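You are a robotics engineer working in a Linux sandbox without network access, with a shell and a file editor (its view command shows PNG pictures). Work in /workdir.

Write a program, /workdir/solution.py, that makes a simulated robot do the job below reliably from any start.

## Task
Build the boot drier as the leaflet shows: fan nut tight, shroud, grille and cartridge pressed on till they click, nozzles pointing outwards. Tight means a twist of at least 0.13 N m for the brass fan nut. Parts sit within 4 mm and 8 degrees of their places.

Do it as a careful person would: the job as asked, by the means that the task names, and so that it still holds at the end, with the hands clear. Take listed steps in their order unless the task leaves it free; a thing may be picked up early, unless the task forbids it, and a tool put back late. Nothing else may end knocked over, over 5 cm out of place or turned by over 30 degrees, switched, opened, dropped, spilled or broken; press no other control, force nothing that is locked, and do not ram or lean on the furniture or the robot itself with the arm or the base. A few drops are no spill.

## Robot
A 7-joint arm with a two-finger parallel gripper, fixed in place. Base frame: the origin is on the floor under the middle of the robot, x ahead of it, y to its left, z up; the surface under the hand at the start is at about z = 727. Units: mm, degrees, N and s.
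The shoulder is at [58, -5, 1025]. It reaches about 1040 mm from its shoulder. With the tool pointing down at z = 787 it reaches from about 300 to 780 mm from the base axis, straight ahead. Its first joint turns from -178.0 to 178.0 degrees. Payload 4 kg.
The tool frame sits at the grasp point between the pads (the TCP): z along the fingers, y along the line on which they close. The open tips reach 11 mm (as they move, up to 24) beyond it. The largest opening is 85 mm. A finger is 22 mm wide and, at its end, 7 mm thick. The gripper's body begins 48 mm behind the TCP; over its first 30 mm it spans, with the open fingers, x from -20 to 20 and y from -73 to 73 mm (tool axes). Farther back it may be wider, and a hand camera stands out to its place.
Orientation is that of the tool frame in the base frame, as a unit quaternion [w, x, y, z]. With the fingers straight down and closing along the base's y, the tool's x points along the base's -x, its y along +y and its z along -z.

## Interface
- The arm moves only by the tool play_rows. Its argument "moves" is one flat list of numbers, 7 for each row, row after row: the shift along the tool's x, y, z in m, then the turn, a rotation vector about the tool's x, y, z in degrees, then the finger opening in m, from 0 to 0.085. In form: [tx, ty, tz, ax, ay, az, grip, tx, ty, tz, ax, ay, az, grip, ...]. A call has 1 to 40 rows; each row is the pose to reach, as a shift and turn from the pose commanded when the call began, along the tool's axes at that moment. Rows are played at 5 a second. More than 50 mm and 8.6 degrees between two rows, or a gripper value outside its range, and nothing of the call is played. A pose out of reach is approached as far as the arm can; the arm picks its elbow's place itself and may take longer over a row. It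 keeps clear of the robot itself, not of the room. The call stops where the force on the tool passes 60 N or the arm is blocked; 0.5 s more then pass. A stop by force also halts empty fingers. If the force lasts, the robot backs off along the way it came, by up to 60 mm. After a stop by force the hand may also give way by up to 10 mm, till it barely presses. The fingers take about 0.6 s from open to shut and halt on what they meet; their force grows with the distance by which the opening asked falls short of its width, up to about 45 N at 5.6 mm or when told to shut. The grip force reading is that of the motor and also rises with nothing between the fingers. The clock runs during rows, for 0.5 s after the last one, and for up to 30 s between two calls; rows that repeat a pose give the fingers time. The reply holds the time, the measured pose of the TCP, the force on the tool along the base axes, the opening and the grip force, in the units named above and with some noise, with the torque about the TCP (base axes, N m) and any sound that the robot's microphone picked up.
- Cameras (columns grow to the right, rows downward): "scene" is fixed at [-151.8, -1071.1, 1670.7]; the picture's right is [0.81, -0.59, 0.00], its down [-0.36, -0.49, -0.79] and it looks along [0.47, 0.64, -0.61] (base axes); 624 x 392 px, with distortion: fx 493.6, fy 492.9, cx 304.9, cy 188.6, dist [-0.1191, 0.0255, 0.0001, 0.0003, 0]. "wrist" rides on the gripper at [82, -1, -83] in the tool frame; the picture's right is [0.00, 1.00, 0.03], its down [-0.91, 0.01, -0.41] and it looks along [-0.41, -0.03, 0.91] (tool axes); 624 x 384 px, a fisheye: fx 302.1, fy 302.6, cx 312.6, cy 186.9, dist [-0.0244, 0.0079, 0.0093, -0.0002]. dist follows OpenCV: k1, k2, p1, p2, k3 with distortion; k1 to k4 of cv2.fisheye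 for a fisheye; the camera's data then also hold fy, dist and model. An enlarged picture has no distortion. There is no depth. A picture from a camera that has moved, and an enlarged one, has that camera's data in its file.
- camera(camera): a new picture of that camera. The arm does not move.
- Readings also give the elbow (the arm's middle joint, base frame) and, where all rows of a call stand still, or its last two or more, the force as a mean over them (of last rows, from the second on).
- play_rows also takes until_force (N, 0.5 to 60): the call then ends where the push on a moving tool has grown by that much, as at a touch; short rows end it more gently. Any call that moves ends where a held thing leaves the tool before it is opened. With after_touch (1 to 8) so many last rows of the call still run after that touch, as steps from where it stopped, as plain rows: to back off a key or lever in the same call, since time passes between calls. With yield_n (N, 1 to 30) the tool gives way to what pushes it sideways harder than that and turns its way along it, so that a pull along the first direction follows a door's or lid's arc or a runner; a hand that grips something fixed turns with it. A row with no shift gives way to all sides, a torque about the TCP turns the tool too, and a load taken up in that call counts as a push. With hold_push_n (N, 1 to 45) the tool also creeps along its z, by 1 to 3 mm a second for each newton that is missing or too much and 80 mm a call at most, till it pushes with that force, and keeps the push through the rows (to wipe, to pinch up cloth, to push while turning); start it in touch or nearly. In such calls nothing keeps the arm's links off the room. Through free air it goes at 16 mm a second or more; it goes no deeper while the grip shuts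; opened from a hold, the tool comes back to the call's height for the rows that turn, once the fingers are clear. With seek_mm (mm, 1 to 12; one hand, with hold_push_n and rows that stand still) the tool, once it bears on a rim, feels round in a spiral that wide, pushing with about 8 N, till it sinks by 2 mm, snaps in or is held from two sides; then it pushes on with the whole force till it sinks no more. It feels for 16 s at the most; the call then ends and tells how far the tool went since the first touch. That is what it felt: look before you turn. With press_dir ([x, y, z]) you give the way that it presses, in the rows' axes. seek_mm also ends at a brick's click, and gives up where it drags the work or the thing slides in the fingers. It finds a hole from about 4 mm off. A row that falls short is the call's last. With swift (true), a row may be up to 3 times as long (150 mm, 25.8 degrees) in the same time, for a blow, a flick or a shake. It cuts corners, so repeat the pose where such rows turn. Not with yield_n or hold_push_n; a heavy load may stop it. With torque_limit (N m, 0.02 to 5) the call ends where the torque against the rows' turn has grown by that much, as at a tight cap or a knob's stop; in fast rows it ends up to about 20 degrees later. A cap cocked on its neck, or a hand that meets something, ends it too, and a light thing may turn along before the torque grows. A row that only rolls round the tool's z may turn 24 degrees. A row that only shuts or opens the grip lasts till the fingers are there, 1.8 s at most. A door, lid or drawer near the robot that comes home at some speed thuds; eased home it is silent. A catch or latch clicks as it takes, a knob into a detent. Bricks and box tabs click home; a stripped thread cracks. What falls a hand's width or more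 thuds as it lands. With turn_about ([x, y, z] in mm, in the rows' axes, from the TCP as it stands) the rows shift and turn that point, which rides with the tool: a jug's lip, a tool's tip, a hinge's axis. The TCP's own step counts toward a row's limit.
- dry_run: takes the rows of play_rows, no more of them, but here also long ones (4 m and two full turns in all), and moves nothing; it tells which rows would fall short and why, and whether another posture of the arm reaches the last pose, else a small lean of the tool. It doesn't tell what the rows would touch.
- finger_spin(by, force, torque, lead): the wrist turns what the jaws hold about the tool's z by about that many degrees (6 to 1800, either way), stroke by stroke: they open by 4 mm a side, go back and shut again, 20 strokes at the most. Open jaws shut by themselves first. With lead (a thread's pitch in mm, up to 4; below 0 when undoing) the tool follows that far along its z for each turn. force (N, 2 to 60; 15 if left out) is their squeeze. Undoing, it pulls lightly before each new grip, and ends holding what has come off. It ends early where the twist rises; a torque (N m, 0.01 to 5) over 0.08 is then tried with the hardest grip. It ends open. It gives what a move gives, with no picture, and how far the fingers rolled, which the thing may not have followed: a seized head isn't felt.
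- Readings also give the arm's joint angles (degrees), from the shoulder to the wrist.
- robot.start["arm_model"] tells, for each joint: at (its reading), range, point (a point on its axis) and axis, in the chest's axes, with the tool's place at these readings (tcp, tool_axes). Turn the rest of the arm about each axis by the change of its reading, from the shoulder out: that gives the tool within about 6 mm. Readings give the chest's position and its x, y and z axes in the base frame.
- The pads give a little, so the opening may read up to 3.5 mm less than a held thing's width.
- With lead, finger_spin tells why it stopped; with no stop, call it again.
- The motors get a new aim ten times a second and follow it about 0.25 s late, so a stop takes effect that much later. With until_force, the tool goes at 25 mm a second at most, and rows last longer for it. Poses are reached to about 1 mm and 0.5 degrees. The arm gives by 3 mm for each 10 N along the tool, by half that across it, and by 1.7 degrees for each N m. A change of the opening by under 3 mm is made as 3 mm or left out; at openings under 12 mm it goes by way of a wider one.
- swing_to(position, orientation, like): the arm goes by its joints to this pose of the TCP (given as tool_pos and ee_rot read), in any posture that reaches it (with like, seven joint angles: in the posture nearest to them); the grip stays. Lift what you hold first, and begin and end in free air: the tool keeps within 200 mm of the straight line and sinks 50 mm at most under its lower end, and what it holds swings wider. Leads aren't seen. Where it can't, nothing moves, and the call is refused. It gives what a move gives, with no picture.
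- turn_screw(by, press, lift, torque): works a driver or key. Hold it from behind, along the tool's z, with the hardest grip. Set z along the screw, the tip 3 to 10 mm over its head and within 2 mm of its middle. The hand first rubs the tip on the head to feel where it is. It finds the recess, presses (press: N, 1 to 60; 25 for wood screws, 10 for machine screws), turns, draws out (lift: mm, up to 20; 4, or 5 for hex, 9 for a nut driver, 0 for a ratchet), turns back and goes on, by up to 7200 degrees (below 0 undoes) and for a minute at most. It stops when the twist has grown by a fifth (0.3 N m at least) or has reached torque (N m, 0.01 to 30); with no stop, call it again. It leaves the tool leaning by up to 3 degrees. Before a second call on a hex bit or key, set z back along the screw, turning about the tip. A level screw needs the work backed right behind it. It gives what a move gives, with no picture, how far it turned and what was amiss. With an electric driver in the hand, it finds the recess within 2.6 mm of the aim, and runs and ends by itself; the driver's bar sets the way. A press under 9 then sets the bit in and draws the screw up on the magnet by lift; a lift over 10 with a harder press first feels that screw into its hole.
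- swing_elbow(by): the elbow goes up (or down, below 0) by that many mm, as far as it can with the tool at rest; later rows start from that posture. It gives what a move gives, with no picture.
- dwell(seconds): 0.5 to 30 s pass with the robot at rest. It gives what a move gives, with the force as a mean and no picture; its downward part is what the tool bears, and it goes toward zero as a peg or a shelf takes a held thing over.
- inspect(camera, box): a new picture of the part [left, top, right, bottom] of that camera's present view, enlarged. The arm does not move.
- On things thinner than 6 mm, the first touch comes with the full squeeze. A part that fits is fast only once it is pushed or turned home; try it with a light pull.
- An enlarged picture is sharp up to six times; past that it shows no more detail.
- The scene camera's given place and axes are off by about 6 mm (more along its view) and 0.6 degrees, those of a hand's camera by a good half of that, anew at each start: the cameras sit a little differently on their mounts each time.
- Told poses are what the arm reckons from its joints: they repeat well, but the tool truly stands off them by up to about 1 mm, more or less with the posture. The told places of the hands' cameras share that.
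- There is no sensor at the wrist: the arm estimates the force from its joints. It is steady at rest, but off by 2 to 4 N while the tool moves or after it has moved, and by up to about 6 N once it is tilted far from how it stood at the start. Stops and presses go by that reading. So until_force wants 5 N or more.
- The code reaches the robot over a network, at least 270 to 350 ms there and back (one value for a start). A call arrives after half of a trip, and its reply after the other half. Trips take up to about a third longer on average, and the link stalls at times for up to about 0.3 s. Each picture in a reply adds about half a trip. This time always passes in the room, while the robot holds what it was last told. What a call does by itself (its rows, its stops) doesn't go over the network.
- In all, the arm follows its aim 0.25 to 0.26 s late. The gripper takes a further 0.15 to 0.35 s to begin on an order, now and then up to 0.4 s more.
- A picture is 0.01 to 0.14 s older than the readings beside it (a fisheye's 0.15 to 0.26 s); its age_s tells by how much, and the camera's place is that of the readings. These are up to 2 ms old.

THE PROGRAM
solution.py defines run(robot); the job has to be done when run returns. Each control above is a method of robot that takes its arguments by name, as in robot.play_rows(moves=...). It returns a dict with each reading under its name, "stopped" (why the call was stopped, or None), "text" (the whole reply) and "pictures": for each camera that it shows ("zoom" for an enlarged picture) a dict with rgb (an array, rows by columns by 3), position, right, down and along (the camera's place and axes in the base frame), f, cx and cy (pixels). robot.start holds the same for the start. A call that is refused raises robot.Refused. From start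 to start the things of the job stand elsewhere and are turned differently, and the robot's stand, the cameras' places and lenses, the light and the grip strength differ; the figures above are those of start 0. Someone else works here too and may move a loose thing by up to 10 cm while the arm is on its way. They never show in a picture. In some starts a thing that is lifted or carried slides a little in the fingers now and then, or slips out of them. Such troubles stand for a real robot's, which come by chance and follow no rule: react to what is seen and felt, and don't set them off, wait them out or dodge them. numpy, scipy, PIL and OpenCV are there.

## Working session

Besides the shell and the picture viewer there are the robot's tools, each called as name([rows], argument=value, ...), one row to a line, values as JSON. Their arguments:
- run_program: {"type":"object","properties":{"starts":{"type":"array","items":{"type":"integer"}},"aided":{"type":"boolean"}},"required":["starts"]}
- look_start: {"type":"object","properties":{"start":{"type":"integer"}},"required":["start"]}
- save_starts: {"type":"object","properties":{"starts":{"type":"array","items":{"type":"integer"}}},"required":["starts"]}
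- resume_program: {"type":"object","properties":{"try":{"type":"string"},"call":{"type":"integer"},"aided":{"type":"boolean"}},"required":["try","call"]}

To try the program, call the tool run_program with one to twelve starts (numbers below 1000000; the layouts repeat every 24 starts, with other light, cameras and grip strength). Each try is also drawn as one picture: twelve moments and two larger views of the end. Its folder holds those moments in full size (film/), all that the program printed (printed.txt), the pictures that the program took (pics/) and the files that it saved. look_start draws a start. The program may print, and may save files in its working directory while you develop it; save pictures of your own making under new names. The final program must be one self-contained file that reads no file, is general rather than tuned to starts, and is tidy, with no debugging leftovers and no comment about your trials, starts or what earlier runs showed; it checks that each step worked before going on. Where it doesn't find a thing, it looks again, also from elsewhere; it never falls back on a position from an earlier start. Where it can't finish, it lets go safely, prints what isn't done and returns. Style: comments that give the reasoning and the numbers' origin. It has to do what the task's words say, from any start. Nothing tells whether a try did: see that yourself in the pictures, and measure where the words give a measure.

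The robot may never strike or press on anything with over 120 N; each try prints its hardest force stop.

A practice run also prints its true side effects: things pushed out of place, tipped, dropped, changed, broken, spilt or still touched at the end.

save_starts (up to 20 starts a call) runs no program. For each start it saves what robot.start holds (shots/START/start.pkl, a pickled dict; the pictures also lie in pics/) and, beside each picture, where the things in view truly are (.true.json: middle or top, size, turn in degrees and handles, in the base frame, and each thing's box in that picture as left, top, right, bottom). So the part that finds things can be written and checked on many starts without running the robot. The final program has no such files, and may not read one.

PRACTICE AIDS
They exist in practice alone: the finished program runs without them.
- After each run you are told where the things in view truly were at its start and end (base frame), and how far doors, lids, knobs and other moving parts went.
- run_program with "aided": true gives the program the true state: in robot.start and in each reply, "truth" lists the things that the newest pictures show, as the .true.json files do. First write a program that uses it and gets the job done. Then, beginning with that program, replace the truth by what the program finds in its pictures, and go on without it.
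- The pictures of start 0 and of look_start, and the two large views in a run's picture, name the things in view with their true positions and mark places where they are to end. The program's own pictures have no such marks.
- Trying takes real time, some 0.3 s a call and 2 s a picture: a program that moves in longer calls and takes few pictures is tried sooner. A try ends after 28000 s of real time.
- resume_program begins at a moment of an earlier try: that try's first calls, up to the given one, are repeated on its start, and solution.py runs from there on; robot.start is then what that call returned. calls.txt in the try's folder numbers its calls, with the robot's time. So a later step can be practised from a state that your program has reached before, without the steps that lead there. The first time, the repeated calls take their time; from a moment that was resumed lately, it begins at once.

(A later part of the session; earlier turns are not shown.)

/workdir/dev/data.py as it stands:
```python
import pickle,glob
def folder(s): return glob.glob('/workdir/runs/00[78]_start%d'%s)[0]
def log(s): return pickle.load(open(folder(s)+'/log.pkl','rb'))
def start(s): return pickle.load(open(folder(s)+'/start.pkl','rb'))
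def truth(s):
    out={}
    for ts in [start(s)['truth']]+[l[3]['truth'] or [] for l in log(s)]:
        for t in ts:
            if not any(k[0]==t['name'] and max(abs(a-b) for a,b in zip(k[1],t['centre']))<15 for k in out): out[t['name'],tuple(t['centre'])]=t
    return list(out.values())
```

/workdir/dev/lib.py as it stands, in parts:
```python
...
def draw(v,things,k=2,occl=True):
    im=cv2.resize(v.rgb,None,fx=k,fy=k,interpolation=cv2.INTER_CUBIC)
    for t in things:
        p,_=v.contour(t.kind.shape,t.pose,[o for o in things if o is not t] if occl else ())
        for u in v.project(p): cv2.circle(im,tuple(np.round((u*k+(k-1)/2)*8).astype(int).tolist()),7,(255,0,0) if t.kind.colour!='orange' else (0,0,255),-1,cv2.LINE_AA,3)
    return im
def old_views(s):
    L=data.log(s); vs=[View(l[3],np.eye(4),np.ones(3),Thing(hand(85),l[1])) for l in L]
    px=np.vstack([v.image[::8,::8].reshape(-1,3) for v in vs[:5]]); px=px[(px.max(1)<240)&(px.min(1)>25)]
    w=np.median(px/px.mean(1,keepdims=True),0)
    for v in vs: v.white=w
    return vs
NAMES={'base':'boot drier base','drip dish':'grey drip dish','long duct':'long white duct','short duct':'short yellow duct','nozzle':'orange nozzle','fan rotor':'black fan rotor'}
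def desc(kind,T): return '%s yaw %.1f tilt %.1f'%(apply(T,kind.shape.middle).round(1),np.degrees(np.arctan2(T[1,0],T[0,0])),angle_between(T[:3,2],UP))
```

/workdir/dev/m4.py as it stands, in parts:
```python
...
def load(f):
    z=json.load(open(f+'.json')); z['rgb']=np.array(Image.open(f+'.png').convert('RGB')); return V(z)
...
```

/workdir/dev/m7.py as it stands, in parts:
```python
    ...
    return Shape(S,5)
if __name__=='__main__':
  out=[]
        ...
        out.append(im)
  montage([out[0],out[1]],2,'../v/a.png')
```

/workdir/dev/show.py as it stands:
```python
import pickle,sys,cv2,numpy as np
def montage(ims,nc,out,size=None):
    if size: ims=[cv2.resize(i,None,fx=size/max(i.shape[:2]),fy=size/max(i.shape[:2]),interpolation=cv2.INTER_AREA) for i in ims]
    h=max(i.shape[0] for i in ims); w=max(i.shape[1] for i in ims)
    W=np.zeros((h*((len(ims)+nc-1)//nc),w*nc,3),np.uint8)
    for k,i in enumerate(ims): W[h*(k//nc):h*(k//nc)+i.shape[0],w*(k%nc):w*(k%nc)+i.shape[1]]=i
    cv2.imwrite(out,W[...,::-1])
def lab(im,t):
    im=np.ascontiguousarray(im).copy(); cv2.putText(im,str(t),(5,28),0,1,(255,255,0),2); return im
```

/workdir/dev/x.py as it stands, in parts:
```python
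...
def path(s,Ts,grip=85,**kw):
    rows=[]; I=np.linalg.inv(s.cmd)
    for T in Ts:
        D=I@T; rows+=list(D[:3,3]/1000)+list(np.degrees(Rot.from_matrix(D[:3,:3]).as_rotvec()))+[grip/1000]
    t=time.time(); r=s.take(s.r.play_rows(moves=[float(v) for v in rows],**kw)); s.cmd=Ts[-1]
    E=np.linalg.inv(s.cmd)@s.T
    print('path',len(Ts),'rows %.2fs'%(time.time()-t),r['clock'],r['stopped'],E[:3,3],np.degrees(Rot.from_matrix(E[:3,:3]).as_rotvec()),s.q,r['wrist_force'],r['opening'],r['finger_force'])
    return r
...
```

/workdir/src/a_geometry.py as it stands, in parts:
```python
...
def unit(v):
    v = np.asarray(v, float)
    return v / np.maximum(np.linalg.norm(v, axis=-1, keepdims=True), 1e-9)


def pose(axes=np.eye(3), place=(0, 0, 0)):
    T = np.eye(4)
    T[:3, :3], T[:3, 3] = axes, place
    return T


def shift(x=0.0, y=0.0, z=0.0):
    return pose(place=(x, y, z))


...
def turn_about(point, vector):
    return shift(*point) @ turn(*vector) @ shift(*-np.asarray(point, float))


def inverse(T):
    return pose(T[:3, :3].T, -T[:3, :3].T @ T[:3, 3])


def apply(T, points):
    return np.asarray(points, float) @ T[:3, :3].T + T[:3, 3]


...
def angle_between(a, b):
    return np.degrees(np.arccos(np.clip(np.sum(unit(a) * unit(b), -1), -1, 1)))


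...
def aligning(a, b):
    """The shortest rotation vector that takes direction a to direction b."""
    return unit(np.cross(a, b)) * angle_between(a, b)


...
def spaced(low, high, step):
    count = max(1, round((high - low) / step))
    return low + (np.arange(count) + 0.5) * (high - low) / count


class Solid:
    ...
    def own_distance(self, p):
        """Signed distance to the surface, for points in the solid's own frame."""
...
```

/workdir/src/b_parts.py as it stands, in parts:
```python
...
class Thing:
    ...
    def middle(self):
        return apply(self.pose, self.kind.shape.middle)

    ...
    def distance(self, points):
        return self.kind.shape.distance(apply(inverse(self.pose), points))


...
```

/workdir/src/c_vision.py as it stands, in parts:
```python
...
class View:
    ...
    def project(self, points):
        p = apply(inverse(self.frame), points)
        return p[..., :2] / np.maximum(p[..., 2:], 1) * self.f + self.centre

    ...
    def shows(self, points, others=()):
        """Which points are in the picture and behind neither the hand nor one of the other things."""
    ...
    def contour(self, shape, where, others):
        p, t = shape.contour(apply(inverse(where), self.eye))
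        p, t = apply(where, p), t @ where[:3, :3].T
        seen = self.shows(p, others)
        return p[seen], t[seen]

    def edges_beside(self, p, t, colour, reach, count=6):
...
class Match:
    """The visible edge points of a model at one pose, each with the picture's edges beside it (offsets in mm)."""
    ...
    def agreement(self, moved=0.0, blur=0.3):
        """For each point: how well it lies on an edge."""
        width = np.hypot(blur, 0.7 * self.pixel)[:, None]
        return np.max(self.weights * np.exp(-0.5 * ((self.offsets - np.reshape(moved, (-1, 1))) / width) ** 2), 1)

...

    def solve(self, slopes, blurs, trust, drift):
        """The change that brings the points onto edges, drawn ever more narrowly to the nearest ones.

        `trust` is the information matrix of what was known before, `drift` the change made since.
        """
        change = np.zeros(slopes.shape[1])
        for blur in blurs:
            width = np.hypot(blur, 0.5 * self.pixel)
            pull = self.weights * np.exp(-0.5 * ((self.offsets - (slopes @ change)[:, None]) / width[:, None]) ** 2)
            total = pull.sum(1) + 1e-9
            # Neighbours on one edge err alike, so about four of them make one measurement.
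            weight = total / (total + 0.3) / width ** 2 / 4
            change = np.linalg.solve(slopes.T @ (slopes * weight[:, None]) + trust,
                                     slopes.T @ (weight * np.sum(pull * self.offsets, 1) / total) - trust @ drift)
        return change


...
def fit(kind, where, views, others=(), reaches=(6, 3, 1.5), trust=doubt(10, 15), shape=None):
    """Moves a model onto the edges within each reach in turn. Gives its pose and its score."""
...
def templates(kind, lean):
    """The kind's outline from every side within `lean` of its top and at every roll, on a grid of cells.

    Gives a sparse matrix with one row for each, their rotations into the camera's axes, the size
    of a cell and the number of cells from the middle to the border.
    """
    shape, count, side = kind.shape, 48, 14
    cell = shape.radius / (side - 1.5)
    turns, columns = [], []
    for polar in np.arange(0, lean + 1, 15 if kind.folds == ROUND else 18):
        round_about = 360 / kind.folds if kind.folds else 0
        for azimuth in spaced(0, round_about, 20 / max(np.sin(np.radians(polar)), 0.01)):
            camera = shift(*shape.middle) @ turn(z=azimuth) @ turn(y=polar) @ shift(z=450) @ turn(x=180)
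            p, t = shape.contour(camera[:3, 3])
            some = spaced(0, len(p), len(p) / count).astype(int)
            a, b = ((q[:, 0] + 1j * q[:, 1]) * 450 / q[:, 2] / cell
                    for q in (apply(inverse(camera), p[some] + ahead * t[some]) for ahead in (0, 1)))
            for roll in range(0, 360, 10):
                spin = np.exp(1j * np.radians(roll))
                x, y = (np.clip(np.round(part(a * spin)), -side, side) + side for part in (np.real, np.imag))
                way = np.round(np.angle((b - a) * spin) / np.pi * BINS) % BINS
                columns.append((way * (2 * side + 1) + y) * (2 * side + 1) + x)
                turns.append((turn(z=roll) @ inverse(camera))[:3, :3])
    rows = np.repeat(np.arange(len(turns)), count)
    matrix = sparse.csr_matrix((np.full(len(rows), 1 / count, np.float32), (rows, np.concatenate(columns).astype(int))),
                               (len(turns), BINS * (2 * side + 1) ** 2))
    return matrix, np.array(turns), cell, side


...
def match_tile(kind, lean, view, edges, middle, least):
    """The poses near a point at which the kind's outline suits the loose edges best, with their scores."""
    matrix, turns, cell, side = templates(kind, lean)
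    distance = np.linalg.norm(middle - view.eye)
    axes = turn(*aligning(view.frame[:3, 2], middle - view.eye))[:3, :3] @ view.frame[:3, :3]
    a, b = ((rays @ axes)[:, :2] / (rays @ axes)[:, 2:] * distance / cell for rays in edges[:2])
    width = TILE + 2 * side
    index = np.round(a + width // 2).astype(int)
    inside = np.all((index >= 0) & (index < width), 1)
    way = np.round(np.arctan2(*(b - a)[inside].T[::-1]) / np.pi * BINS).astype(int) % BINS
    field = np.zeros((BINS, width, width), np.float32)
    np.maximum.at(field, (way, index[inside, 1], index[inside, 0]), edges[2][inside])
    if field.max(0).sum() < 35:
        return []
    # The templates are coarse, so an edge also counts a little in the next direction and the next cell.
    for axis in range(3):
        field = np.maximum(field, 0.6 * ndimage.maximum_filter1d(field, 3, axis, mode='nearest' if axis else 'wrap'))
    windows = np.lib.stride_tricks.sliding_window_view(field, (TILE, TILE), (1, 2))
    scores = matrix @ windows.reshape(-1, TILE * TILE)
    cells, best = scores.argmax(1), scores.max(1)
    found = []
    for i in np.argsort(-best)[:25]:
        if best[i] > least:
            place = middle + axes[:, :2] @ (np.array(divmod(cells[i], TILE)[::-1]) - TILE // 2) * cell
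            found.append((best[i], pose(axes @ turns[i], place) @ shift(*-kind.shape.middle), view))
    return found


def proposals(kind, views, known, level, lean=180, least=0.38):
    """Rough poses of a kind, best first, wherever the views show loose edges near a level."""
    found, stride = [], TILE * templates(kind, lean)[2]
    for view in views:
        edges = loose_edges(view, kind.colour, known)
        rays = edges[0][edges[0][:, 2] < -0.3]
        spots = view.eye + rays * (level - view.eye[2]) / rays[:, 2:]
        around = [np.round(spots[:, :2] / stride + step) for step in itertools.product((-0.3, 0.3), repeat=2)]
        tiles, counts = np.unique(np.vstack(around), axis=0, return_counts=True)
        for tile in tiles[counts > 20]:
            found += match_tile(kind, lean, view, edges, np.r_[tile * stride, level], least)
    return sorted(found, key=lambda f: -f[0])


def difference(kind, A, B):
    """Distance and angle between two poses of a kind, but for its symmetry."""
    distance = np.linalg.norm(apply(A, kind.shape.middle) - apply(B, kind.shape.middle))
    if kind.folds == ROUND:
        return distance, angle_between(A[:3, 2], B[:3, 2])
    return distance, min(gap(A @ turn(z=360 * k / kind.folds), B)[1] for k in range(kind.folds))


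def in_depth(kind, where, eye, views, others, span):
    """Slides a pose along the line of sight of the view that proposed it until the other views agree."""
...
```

View /workdir/v/a.png

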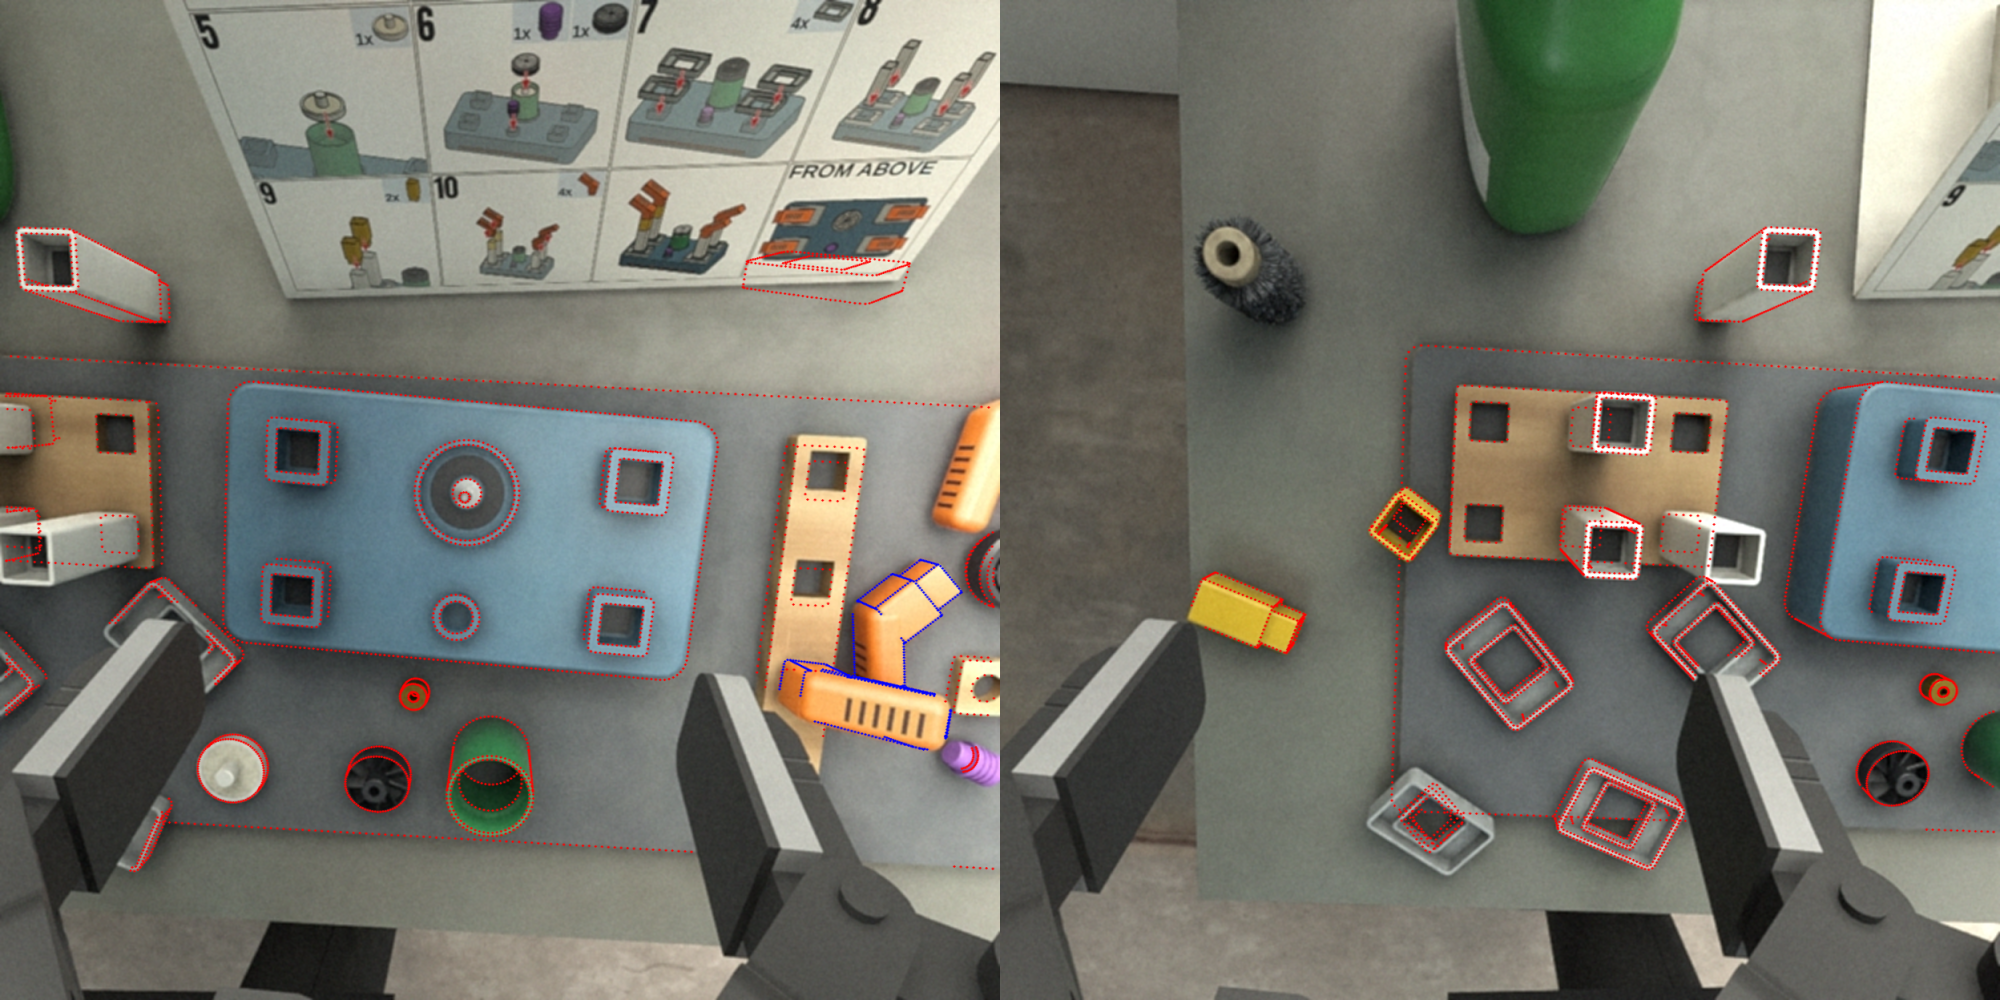

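```bash
cd /workdir && python3 - <<'E'
p='src/c_vision.py'; s=open(p).read()
s=s.replace("""        seen = self.shows(p, others)
        return p[seen], t[seen]
""","""        # Points that fall together in the picture count once.
        apart = np.unique(np.round(self.project(p) / 2) @ (1, 1j), return_index=True)[1]
        seen = apart[self.shows(p[apart], others)]
        return p[seen], t[seen]
""")
s=s.replace("""            for roll in range(0, 360, 10):
""","""            for roll in spaced(0, 360, 10 if kind.folds else 10 / max(np.sin(np.radians(polar)), 0.01)):
""")
s=s.replace("""            some = spaced(0, len(p), len(p) / count).astype(int)
""","""            length = np.cumsum(np.linalg.norm(np.cross(t, camera[:3, 2]), axis=1))
            some = np.searchsorted(length, spaced(0, length[-1], length[-1] / count))
""")
s=s.replace("""    windows = np.lib""","""    # In a tangle of edges every outline finds some, so the tangle's own level is taken off.
    field -= 0.6 * ndimage.uniform_filter(field.mean(0), 5)
    windows = np.lib""")
s=s.replace("lean=180, least=0.38","lean=180, least=0.3")
s=s.replace("""    def solve(self""","""    def evidence(self):
        \"\"\"Grows with each point on an edge and falls with each that finds none: this compares rival poses.\"\"\"
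        return np.sum(self.agreement() - 0.3)

    def solve(self""")
open(p,'w').write(s)
E
cat > src/d_scene.py <<'E'


# ---------------------------------------------------------------------------
# The scene: what is known of the things on the table.
# ---------------------------------------------------------------------------

def levelled(kind, where, within):
    """The pose laid flat on the nearest face, if that lies within so many degrees."""
    up = where[2, :3]
    faces = [*np.eye(3), *-np.eye(3)] if kind.folds else [UP, -UP, unit(up * (1, 1, 0))]
    face = max(faces, key=lambda f: f @ up)
    if angle_between(face, up) > within:
        return where
    return turn_about(apply(where, kind.shape.middle), aligning(where[:3, :3] @ face, UP)) @ where


class Scene:
    def __init__(self, mat, base):
        self.mat, self.base, self.parts = mat, base, []

    @property
    def level(self):
        return self.mat.pose[2, 3]

    def things(self, *but):
        return [thing for thing in (self.mat, self.base, *self.parts) if thing not in but]

    def height(self, points):
        """How far points are from the mat or the table."""
        slab = MAT.shape.solids[0]
        return np.minimum(slab.own_distance(apply(slab.into @ inverse(self.mat.pose), points)),
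                          points[..., 2] - self.level + MAT_HEIGHT)

    def footing(self, thing, others):
        """1 if the thing can rest where it is seen, 0 if nothing known props it up, -1 if it is sunk in."""
        skin = thing.skin
        clear = self.height(skin)
        if clear.min() < -4:
            return -1
        if any(gap(self.mat.pose @ hole, thing.pose)[0] < 6 for hole in DUCT_HOLES + NOZZLE_HOLES):
            return 1
        for other in others:
            if np.linalg.norm(other.middle - thing.middle) < other.kind.shape.radius + thing.kind.shape.radius:
                clear = np.minimum(clear, other.distance(skin))
        if np.mean(clear < -4) > 0.03:
            return -1
        feet = skin[clear < 3.5, :2].astype(np.float32)
        return int(len(feet) > 0 and cv2.pointPolygonTest(cv2.convexHull(feet), skin.mean(0)[:2].tolist(), True) > -6)

    def best_of(self, kind, rough, views, others):
        """Fits several rough poses of one thing and gives the one that explains the most, with its score."""
        starts, radius = [], kind.shape.radius
        for where, eye in rough:
            for start in (levelled(kind, where, 22), where):
                if len(starts) < 10 and not any(np.all(np.less(difference(kind, start, s), (radius / 4, 14))) for s, _ in starts):
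                    starts.append((start, eye))
        starts = sorted((in_depth(kind, start, eye, views, others, 24) for start, eye in starts), key=lambda s: -s[1])
        best = (-np.inf, None, 0.0)
        for start, score in starts[:6]:
            if score > max(0.25, 0.65 * starts[0][1]):
                where, score = fit(kind, start, views, others, (radius / 7 + 1, radius / 10 + 1, radius / 20 + 1, 2))
                footing = self.footing(Thing(kind, where), others)
                evidence = Match(kind, where, views, others, 2).evidence() * (1 if footing else 0.6)
                if footing >= 0 and evidence > best[0]:
                    best = (evidence, where, score - 0.15 * (1 - footing))
        return best[1:]

    def find(self, kind, views, wanted, others, level=None, near=None):
        """Up to `wanted` things of a kind, besides the others, that lie about at a level."""
        level = self.level if level is None else level
        rough, found = [], []
        for _, where, view in proposals(kind, views, others, level + 0.7 * kind.shape.middle[2]):
            way = apply(where, kind.shape.middle) - view.eye
            lowest = np.min(kind.shape.skin @ where[2, :3]) + where[2, 3]
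            rough.append((shift(*way * (level - lowest) / way[2]) @ where, view.eye))
        spots = np.reshape([apply(where, kind.shape.middle)[:2] for where, _ in rough], (-1, 2))
        left = np.ones(len(rough), bool)
        for _ in range(8 + 4 * wanted):
            if not left.any() or sum(score > 0.6 for score, _ in found) >= wanted:
                break
            group = left & (np.linalg.norm(spots - spots[left][0], axis=1) < 0.4 * kind.shape.radius + 4)
            left &= ~group
            sure = [thing for score, thing in found if score > 0.6]
            where, score = self.best_of(kind, itertools.compress(rough, group), views, others + sure)
            LOG.append((kind.name, score, where))
            if score > 0.4:
                thing = Thing(kind, where)
                rivals = [f for f in found if overlap(thing, f[1])]
                if all(score > rival for rival, _ in rivals):
                    found = [f for f in found if f not in rivals] + [(score, thing)]
        return [thing for _, thing in sorted(found, key=lambda f: -f[0])[:wanted]]


def overlap(a, b):
    """Whether two things claim the same room."""
    return np.linalg.norm(a.middle - b.middle) < 15 or np.mean(a.distance(b.skin) < -1) > 0.04
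LOG = []
E
cat > dev/t3.py <<'E'
from lib import *
cal=pickle.load(open('cal.pkl','rb')); M=pickle.load(open('mat.pkl','rb'))
def one(s):
    vs=old_views(s); sv=vs[:5]; t=time.time(); out=[]
    for v in vs: v.frame=v.told@cal[s][0]
    sc=Scene(Thing(MAT,M[s]),Thing(BASE,cal[s][1])); tr=data.truth(s); line=''
    for kind in (SHROUD,NOZZLE,SHORT,CARTRIDGE,NUT,GRILLE,DISH,LONG,FILTER,ROTOR):
        LOG.clear(); got=sc.find(kind,sv,kind.count,sc.things()); sc.parts+=got
        S=[[l[1] for l in LOG if l[2] is g.pose][0] for g in got]; F=[l[1] for l in LOG if l[2] is not None and not any(overlap(Thing(kind,l[2]),g) for g in got)]
        line+=' %s %.2f/%.2f'%(kind.name.split()[-1][:3],min(S+[1]),max(F+[0]))
        if len(got)<kind.count: out.append('   MISSING '+kind.name)
        for g,x in zip(got,S):
            T=[a for a in tr if a['name']==NAMES.get(kind.name)]
            if T:
                a=min(T,key=lambda a:np.linalg.norm(g.middle-a['centre']))
                if np.linalg.norm(g.middle-a['centre'])>4 or abs(angle_between(g.pose[:3,2],UP)-a['tilt'])>5: out.append('   WRONG %s %.2f %s %s %s'%(kind.name,x,desc(kind,g.pose),a['centre'],a['tilt']))
            elif abs(angle_between(g.pose[:3,2],UP)-(90 if kind is CARTRIDGE else 0))>9: out.append('   odd %s %.2f %s'%(kind.name,x,desc(kind,g.pose)))
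    if len(sys.argv)==2: montage([draw(v,sc.things()) for v in (sv[0],sv[1],sv[2],sv[3])],2,'../v/a.png',900)
    return '\n'.join(['%d %.0fs'%(s,time.time()-t)+line]+out)
if __name__=='__main__':
    from multiprocessing import Pool
    for r in Pool(2).imap(one,list(map(int,sys.argv[1:])) or range(24,48)): print(r)
E
cd dev && export OMP_NUM_THREADS=1 OPENBLAS_NUM_THREADS=1 && python3 t3.py 24 25 26 27 28 29 30 31 32 33 34 35
```

```text
24 57s shr 0.66/0.00 noz 0.50/0.46 duc 0.68/0.25 car 1.00/0.35 nut 0.68/0.00 gri 0.47/0.35 dis 0.68/0.35 duc 0.60/0.00 fil 0.75/0.00 rot 0.49/0.36
   WRONG nozzle 0.51 [543.  366.9 765.6] yaw -97.1 tilt 86.7 [491.0, -465.0, 789.0] 3
   WRONG nozzle 0.51 [ 346.8 -448.5  767.5] yaw 121.8 tilt 90.6 [344.0, -449.0, 756.0] 90
   MISSING short duct
   MISSING cartridge
   odd grille 0.47 [ 573.7 -583.7  756.4] yaw 88.3 tilt 15.4
   MISSING drip dish
   WRONG fan rotor 0.49 [ 777.4 -410.   751.3] yaw -175.1 tilt 77.1 [409.0, -133.0, 752.0] 0
25 56s shr 0.64/0.00 noz 0.62/0.24 duc 0.69/0.00 car 0.48/0.00 nut 0.61/0.00 gri 0.70/0.00 dis 0.68/0.46 duc 0.52/0.37 fil 0.71/0.00 rot 0.41/0.32
   MISSING nozzle
   odd grille 0.70 [ 790.2 -334.5  755.4] yaw 156.7 tilt 17.9
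   WRONG long duct 0.52 [628.7 278.5 807.6] yaw -177.5 tilt 7.6 [633.0, 274.0, 807.0] 0
   WRONG fan rotor 0.41 [ 548.  -212.   760.6] yaw 68.4 tilt 169.5 [497.0, 35.0, 762.0] 0
26 58s shr 0.68/0.00 noz 0.56/0.33 duc 0.52/0.32 car 0.48/0.00 nut 0.59/0.28 gri 0.70/0.00 dis 0.74/0.22 duc 0.58/0.45 fil 1.00/0.38 rot 0.58/0.37
   MISSING nozzle
   WRONG short duct 0.52 [568.7 272.3 770.4] yaw 6.3 tilt 9.7 [568.0, 278.0, 768.0] 0
   WRONG long duct 0.58 [707.4 235.3 791.3] yaw 0.8 tilt 6.9 [703.0, 230.0, 790.0] 0
   MISSING filter
27 56s shr 0.68/0.00 noz 0.51/0.22 duc 0.71/0.00 car 1.00/0.34 nut 0.62/0.00 gri 0.47/0.37 dis 0.69/0.37 duc 0.44/0.40 fil 0.66/0.00 rot 0.55/0.51
   MISSING nozzle
   MISSING cartridge
   odd grille 0.47 [ 799.2 -362.7  746.5] yaw 152.1 tilt 168.6
   MISSING long duct
   WRONG long duct 0.44 [622.7 448.  796.7] yaw -87.0 tilt 179.5 [622.0, 448.0, 778.0] 0
28 42s shr 0.70/0.00 noz 0.48/0.35 duc 0.75/0.00 car 0.43/0.00 nut 0.74/0.00 gri 0.72/0.00 dis 0.75/0.45 duc 0.64/0.39 fil 0.79/0.00 rot 0.56/0.41
   MISSING nozzle
29 50s shr 0.63/0.00 noz 0.50/0.27 duc 0.60/0.27 car 1.00/0.33 nut 0.73/0.43 gri 0.77/0.00 dis 0.71/0.22 duc 0.68/0.12 fil 0.45/0.41 rot 1.00/0.34
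   MISSING cartridge
   odd filter 0.45 [ 914.5 -197.8  751.3] yaw 148.4 tilt 56.4
   MISSING fan rotor
30 47s shr 0.71/0.00 noz 0.59/0.25 duc 0.67/0.00 car 1.00/0.00 nut 0.70/0.00 gri 0.82/0.00 dis 0.73/0.18 duc 0.68/0.40 fil 0.71/0.00 rot 0.67/0.00
   WRONG nozzle 0.60 [ 402.8 -489.7  751.2] yaw -130.1 tilt 90.2 [404.0, -491.0, 755.0] 90
   MISSING cartridge
   MISSING long duct
31 57s shr 0.69/0.00 noz 0.50/0.22 duc 0.57/0.33 car 1.00/0.34 nut 0.73/0.00 gri 0.82/0.00 dis 0.73/0.55 duc 0.41/0.33 fil 1.00/0.36 rot 0.63/0.00
   MISSING nozzle
   WRONG nozzle 0.50 [ 605.2 -390.2  752.6] yaw -81.3 tilt 57.4 [605.0, -391.0, 760.0] 51
   MISSING cartridge
   WRONG long duct 0.41 [ 940.  -203.6  746.4] yaw -169.4 tilt 80.4 [808.0, 202.0, 782.0] 0
   MISSING filter
32 54s shr 0.71/0.00 noz 0.41/0.32 duc 0.60/0.00 car 1.00/0.38 nut 0.65/0.00 gri 0.80/0.00 dis 0.64/0.13 duc 0.57/0.37 fil 1.00/0.37 rot 1.00/0.35
   MISSING cartridge
   WRONG long duct 0.57 [336.9 528.7 756.1] yaw 174.7 tilt 87.5 [609.0, 424.0, 796.0] 0
   MISSING filter
   MISSING fan rotor
33 53s shr 0.68/0.00 noz 0.61/0.35 duc 0.47/0.42 car 1.00/0.32 nut 0.62/0.43 gri 0.61/0.00 dis 0.68/0.23 duc 0.72/0.00 fil 0.43/0.39 rot 1.00/0.35
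   MISSING nozzle
   WRONG short duct 0.47 [661.2 363.7 771.8] yaw 92.3 tilt 20.0 [661.0, 351.0, 773.0] 0
   MISSING cartridge
   odd grille 0.61 [ 832.1 -267.7  737.7] yaw 111.0 tilt 175.8
   MISSING fan rotor
34 57s shr 0.67/0.00 noz 0.62/0.28 duc 0.72/0.00 car 0.57/0.00 nut 1.00/0.28 gri 0.43/0.41 dis 0.73/0.47 duc 0.75/0.36 fil 0.73/0.58 rot 0.58/0.53
   MISSING nozzle
   MISSING fan nut
   odd grille 0.43 [369.9 403.6 769.8] yaw -37.1 tilt 56.8
   MISSING long duct
35 45s shr 0.66/0.00 noz 0.66/0.20 duc 0.61/0.00 car 1.00/0.39 nut 0.64/0.27 gri 0.81/0.00 dis 0.44/0.39 duc 0.63/0.00 fil 0.73/0.00 rot 0.61/0.00
   MISSING cartridge
   WRONG drip dish 0.44 [869.6 571.2 803.3] yaw 32.4 tilt 88.9 [461.0, 391.0, 746.0] 0
```

```bash
cd /workdir/dev && cat > /tmp/t.py <<'E'
import sys; sys.path.insert(0,'/workdir/dev')
from lib import *
cal=pickle.load(open('cal.pkl','rb')); M=pickle.load(open('mat.pkl','rb'))
ims=[]
def crop(v,things,p,h=36,k=4):
    u=v.project(p).round().astype(int); im=draw(v,things,k); im=cv2.copyMakeBorder(im,h*k,h*k,h*k,h*k,0)
    return im[u[1]*k:(u[1]+2*h)*k,u[0]*k:(u[0]+2*h)*k]
for s,kind in ((32,CARTRIDGE),(33,CARTRIDGE),(32,FILTER),(32,ROTOR),(33,ROTOR)):
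    vs=old_views(s); sv=vs[:5]
    for v in vs: v.frame=v.told@cal[s][0]
    sc=Scene(Thing(MAT,M[s]),Thing(BASE,cal[s][1]))
    P=proposals(kind,sv,sc.things(),sc.level+.7*kind.shape.middle[2]); print(kind.name,sc.level,len(P),[a['centre'] for a in data.truth(s) if a['name']==NAMES.get(kind.name)])
    n=0
    for i,(x,T,v) in enumerate(P):
        if T[0,3]<750:
            T2,s1=in_depth(kind,T,v.eye,sv,sc.things(),24); r=kind.shape.radius; T3,s2=fit(kind,T2,sv,sc.things(),(r/7+1,r/10+1,r/20+1,2))
            print('  ',i,'%.2f'%x,desc(kind,T),'| %.2f'%s1,desc(kind,T2)[:22],'| %.2f'%s2,desc(kind,T3),sc.footing(Thing(kind,T3),sc.things())); n+=1
            if n<3: ims+=[crop(v,[Thing(kind,A)],Thing(kind,T).middle) for A in (T,T3)]
            if n>3: break
montage(ims,4,'../v/a.png')
E
python3 /tmp/t.py
```

```text
cartridge 749.8853332529883 80 []
   0 0.50 [ 551.3 -423.7  763.8] yaw 59.1 tilt 76.9 | 0.43 [ 551.3 -423.7  763.8] | 0.39 [ 549.5 -421.8  762.4] yaw 19.6 tilt 91.1 1
   1 0.45 [ 549.6 -422.2  763.6] yaw 22.3 tilt 89.3 | 0.45 [ 549.6 -422.2  763.6] | 0.37 [ 549.4 -421.6  762.5] yaw 17.2 tilt 91.8 1
   2 0.45 [ 550.7 -421.1  761.4] yaw -39.5 tilt 92.4 | 0.45 [ 550.7 -421.1  761.4] | 0.38 [ 549.4 -421.5  762.6] yaw -40.0 tilt 92.4 1
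   3 0.44 [ 551.2 -422.2  763.2] yaw 105.1 tilt 38.7 | 0.28 [ 552.9 -419.   770.5] | 0.27 [ 552.  -419.2  762.6] yaw 103.2 tilt 35.9 -1
cartridge 736.0460450498714 53 []
   0 0.46 [ 575.  -336.9  748. ] yaw -96.7 tilt 89.8 | 0.45 [ 575.  -337.2  749.2] | 0.32 [ 574.6 -336.8  749.1] yaw -80.8 tilt 92.1 1
   1 0.44 [ 575.  -336.9  748. ] yaw -96.7 tilt 88.0 | 0.43 [ 575.  -337.2  749.2] | 0.36 [ 574.4 -336.9  749. ] yaw -74.2 tilt 93.3 1
   2 0.40 [ 573.4 -338.5  747.7] yaw 159.7 tilt 55.9 | 0.26 [ 573.2 -338.8  746.6] | 0.20 [ 572.7 -337.4  746.9] yaw 163.9 tilt 48.7 -1
   3 0.40 [ 575.  -338.5  747.5] yaw 111.6 tilt 86.3 | 0.39 [ 575.6 -337.7  750.8] | 0.36 [ 575.6 -336.3  749.9] yaw 109.4 tilt 86.0 1
filter 749.8853332529883 8082 []
   0 0.78 [523.3 102.4 756.7] yaw -89.5 tilt 176.8 | 0.81 [523.3 104.  749.1] ya | 0.76 [523.2 104.9 749. ] yaw -88.3 tilt 178.5 -1
   1 0.77 [521.  104.6 757.1] yaw -166.6 tilt 163.8 | 0.73 [521.  105.9 750.9] ya | 0.76 [523.1 104.9 749. ] yaw -168.0 tilt 178.4 -1
   2 0.75 [525.4 104.6 757.2] yaw -12.5 tilt 161.0 | 0.70 [525.5 105.6 752.4] ya | 0.67 [524.1 105.9 752.3] yaw -8.9 tilt 168.5 -1
   3 0.75 [523.2 106.8 757.6] yaw 113.0 tilt 153.4 | 0.67 [523.2 107.8 752.8] ya | 0.66 [523.5 106.1 752.5] yaw 111.2 tilt 168.5 -1
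fan rotor 749.8853332529883 5947 [[504.0, -166.0, 763.0]]
   0 0.77 [524.1 104.8 759. ] yaw -87.5 tilt 160.7 | 0.68 [522.  103.3 751.7] ya | 0.56 [521.6 105.1 751.7] yaw -91.0 tilt 162.3 -1
   1 0.76 [521.9 104.8 759. ] yaw 154.2 tilt 156.8 | 0.67 [521.9 106.4 751.4] ya | 0.53 [523.1 106.4 753.4] yaw 153.2 tilt 163.7 -1
   2 0.75 [524.    8.7 759. ] yaw -89.9 tilt 179.6 | 0.46 [524.2   9.  739.9] ya | 0.29 [523.8  10.1 737.3] yaw -89.7 tilt 175.1 -1
   3 0.75 [524.1 104.8 759. ] yaw -89.2 tilt 167.9 | 0.71 [524.1 106.1 752.8] ya | 0.59 [523.8 104.7 750.4] yaw -87.2 tilt 172.0 -1
fan rotor 736.0460450498714 5578 [[532.0, 111.0, 750.0]]
   0 0.71 [733.8 -59.4 748.3] yaw -131.4 tilt 174.5 | -0.00 [733.9 -59.2 747.6] ya | 0.00 [733.9 -59.2 747.6] yaw -131.4 tilt 174.5 -1
   1 0.71 [733.8 -57.3 748.9] yaw 153.2 tilt 155.4 | -0.00 [733.9 -57.1 748.2] ya | 0.00 [733.9 -57.1 748.2] yaw 153.2 tilt 155.4 -1
   2 0.71 [736.  -57.4 749.2] yaw -90.7 tilt 161.6 | -0.00 [736.1 -57.2 748.5] ya | 0.00 [736.1 -57.2 748.5] yaw -90.7 tilt 161.6 -1
   3 0.69 [736.  -55.3 749.8] yaw 68.9 tilt 146.6 | -0.00 [736.1 -55.1 749.2] ya | 0.00 [736.1 -55.1 749.2] yaw 68.9 tilt 146.6 -1
```

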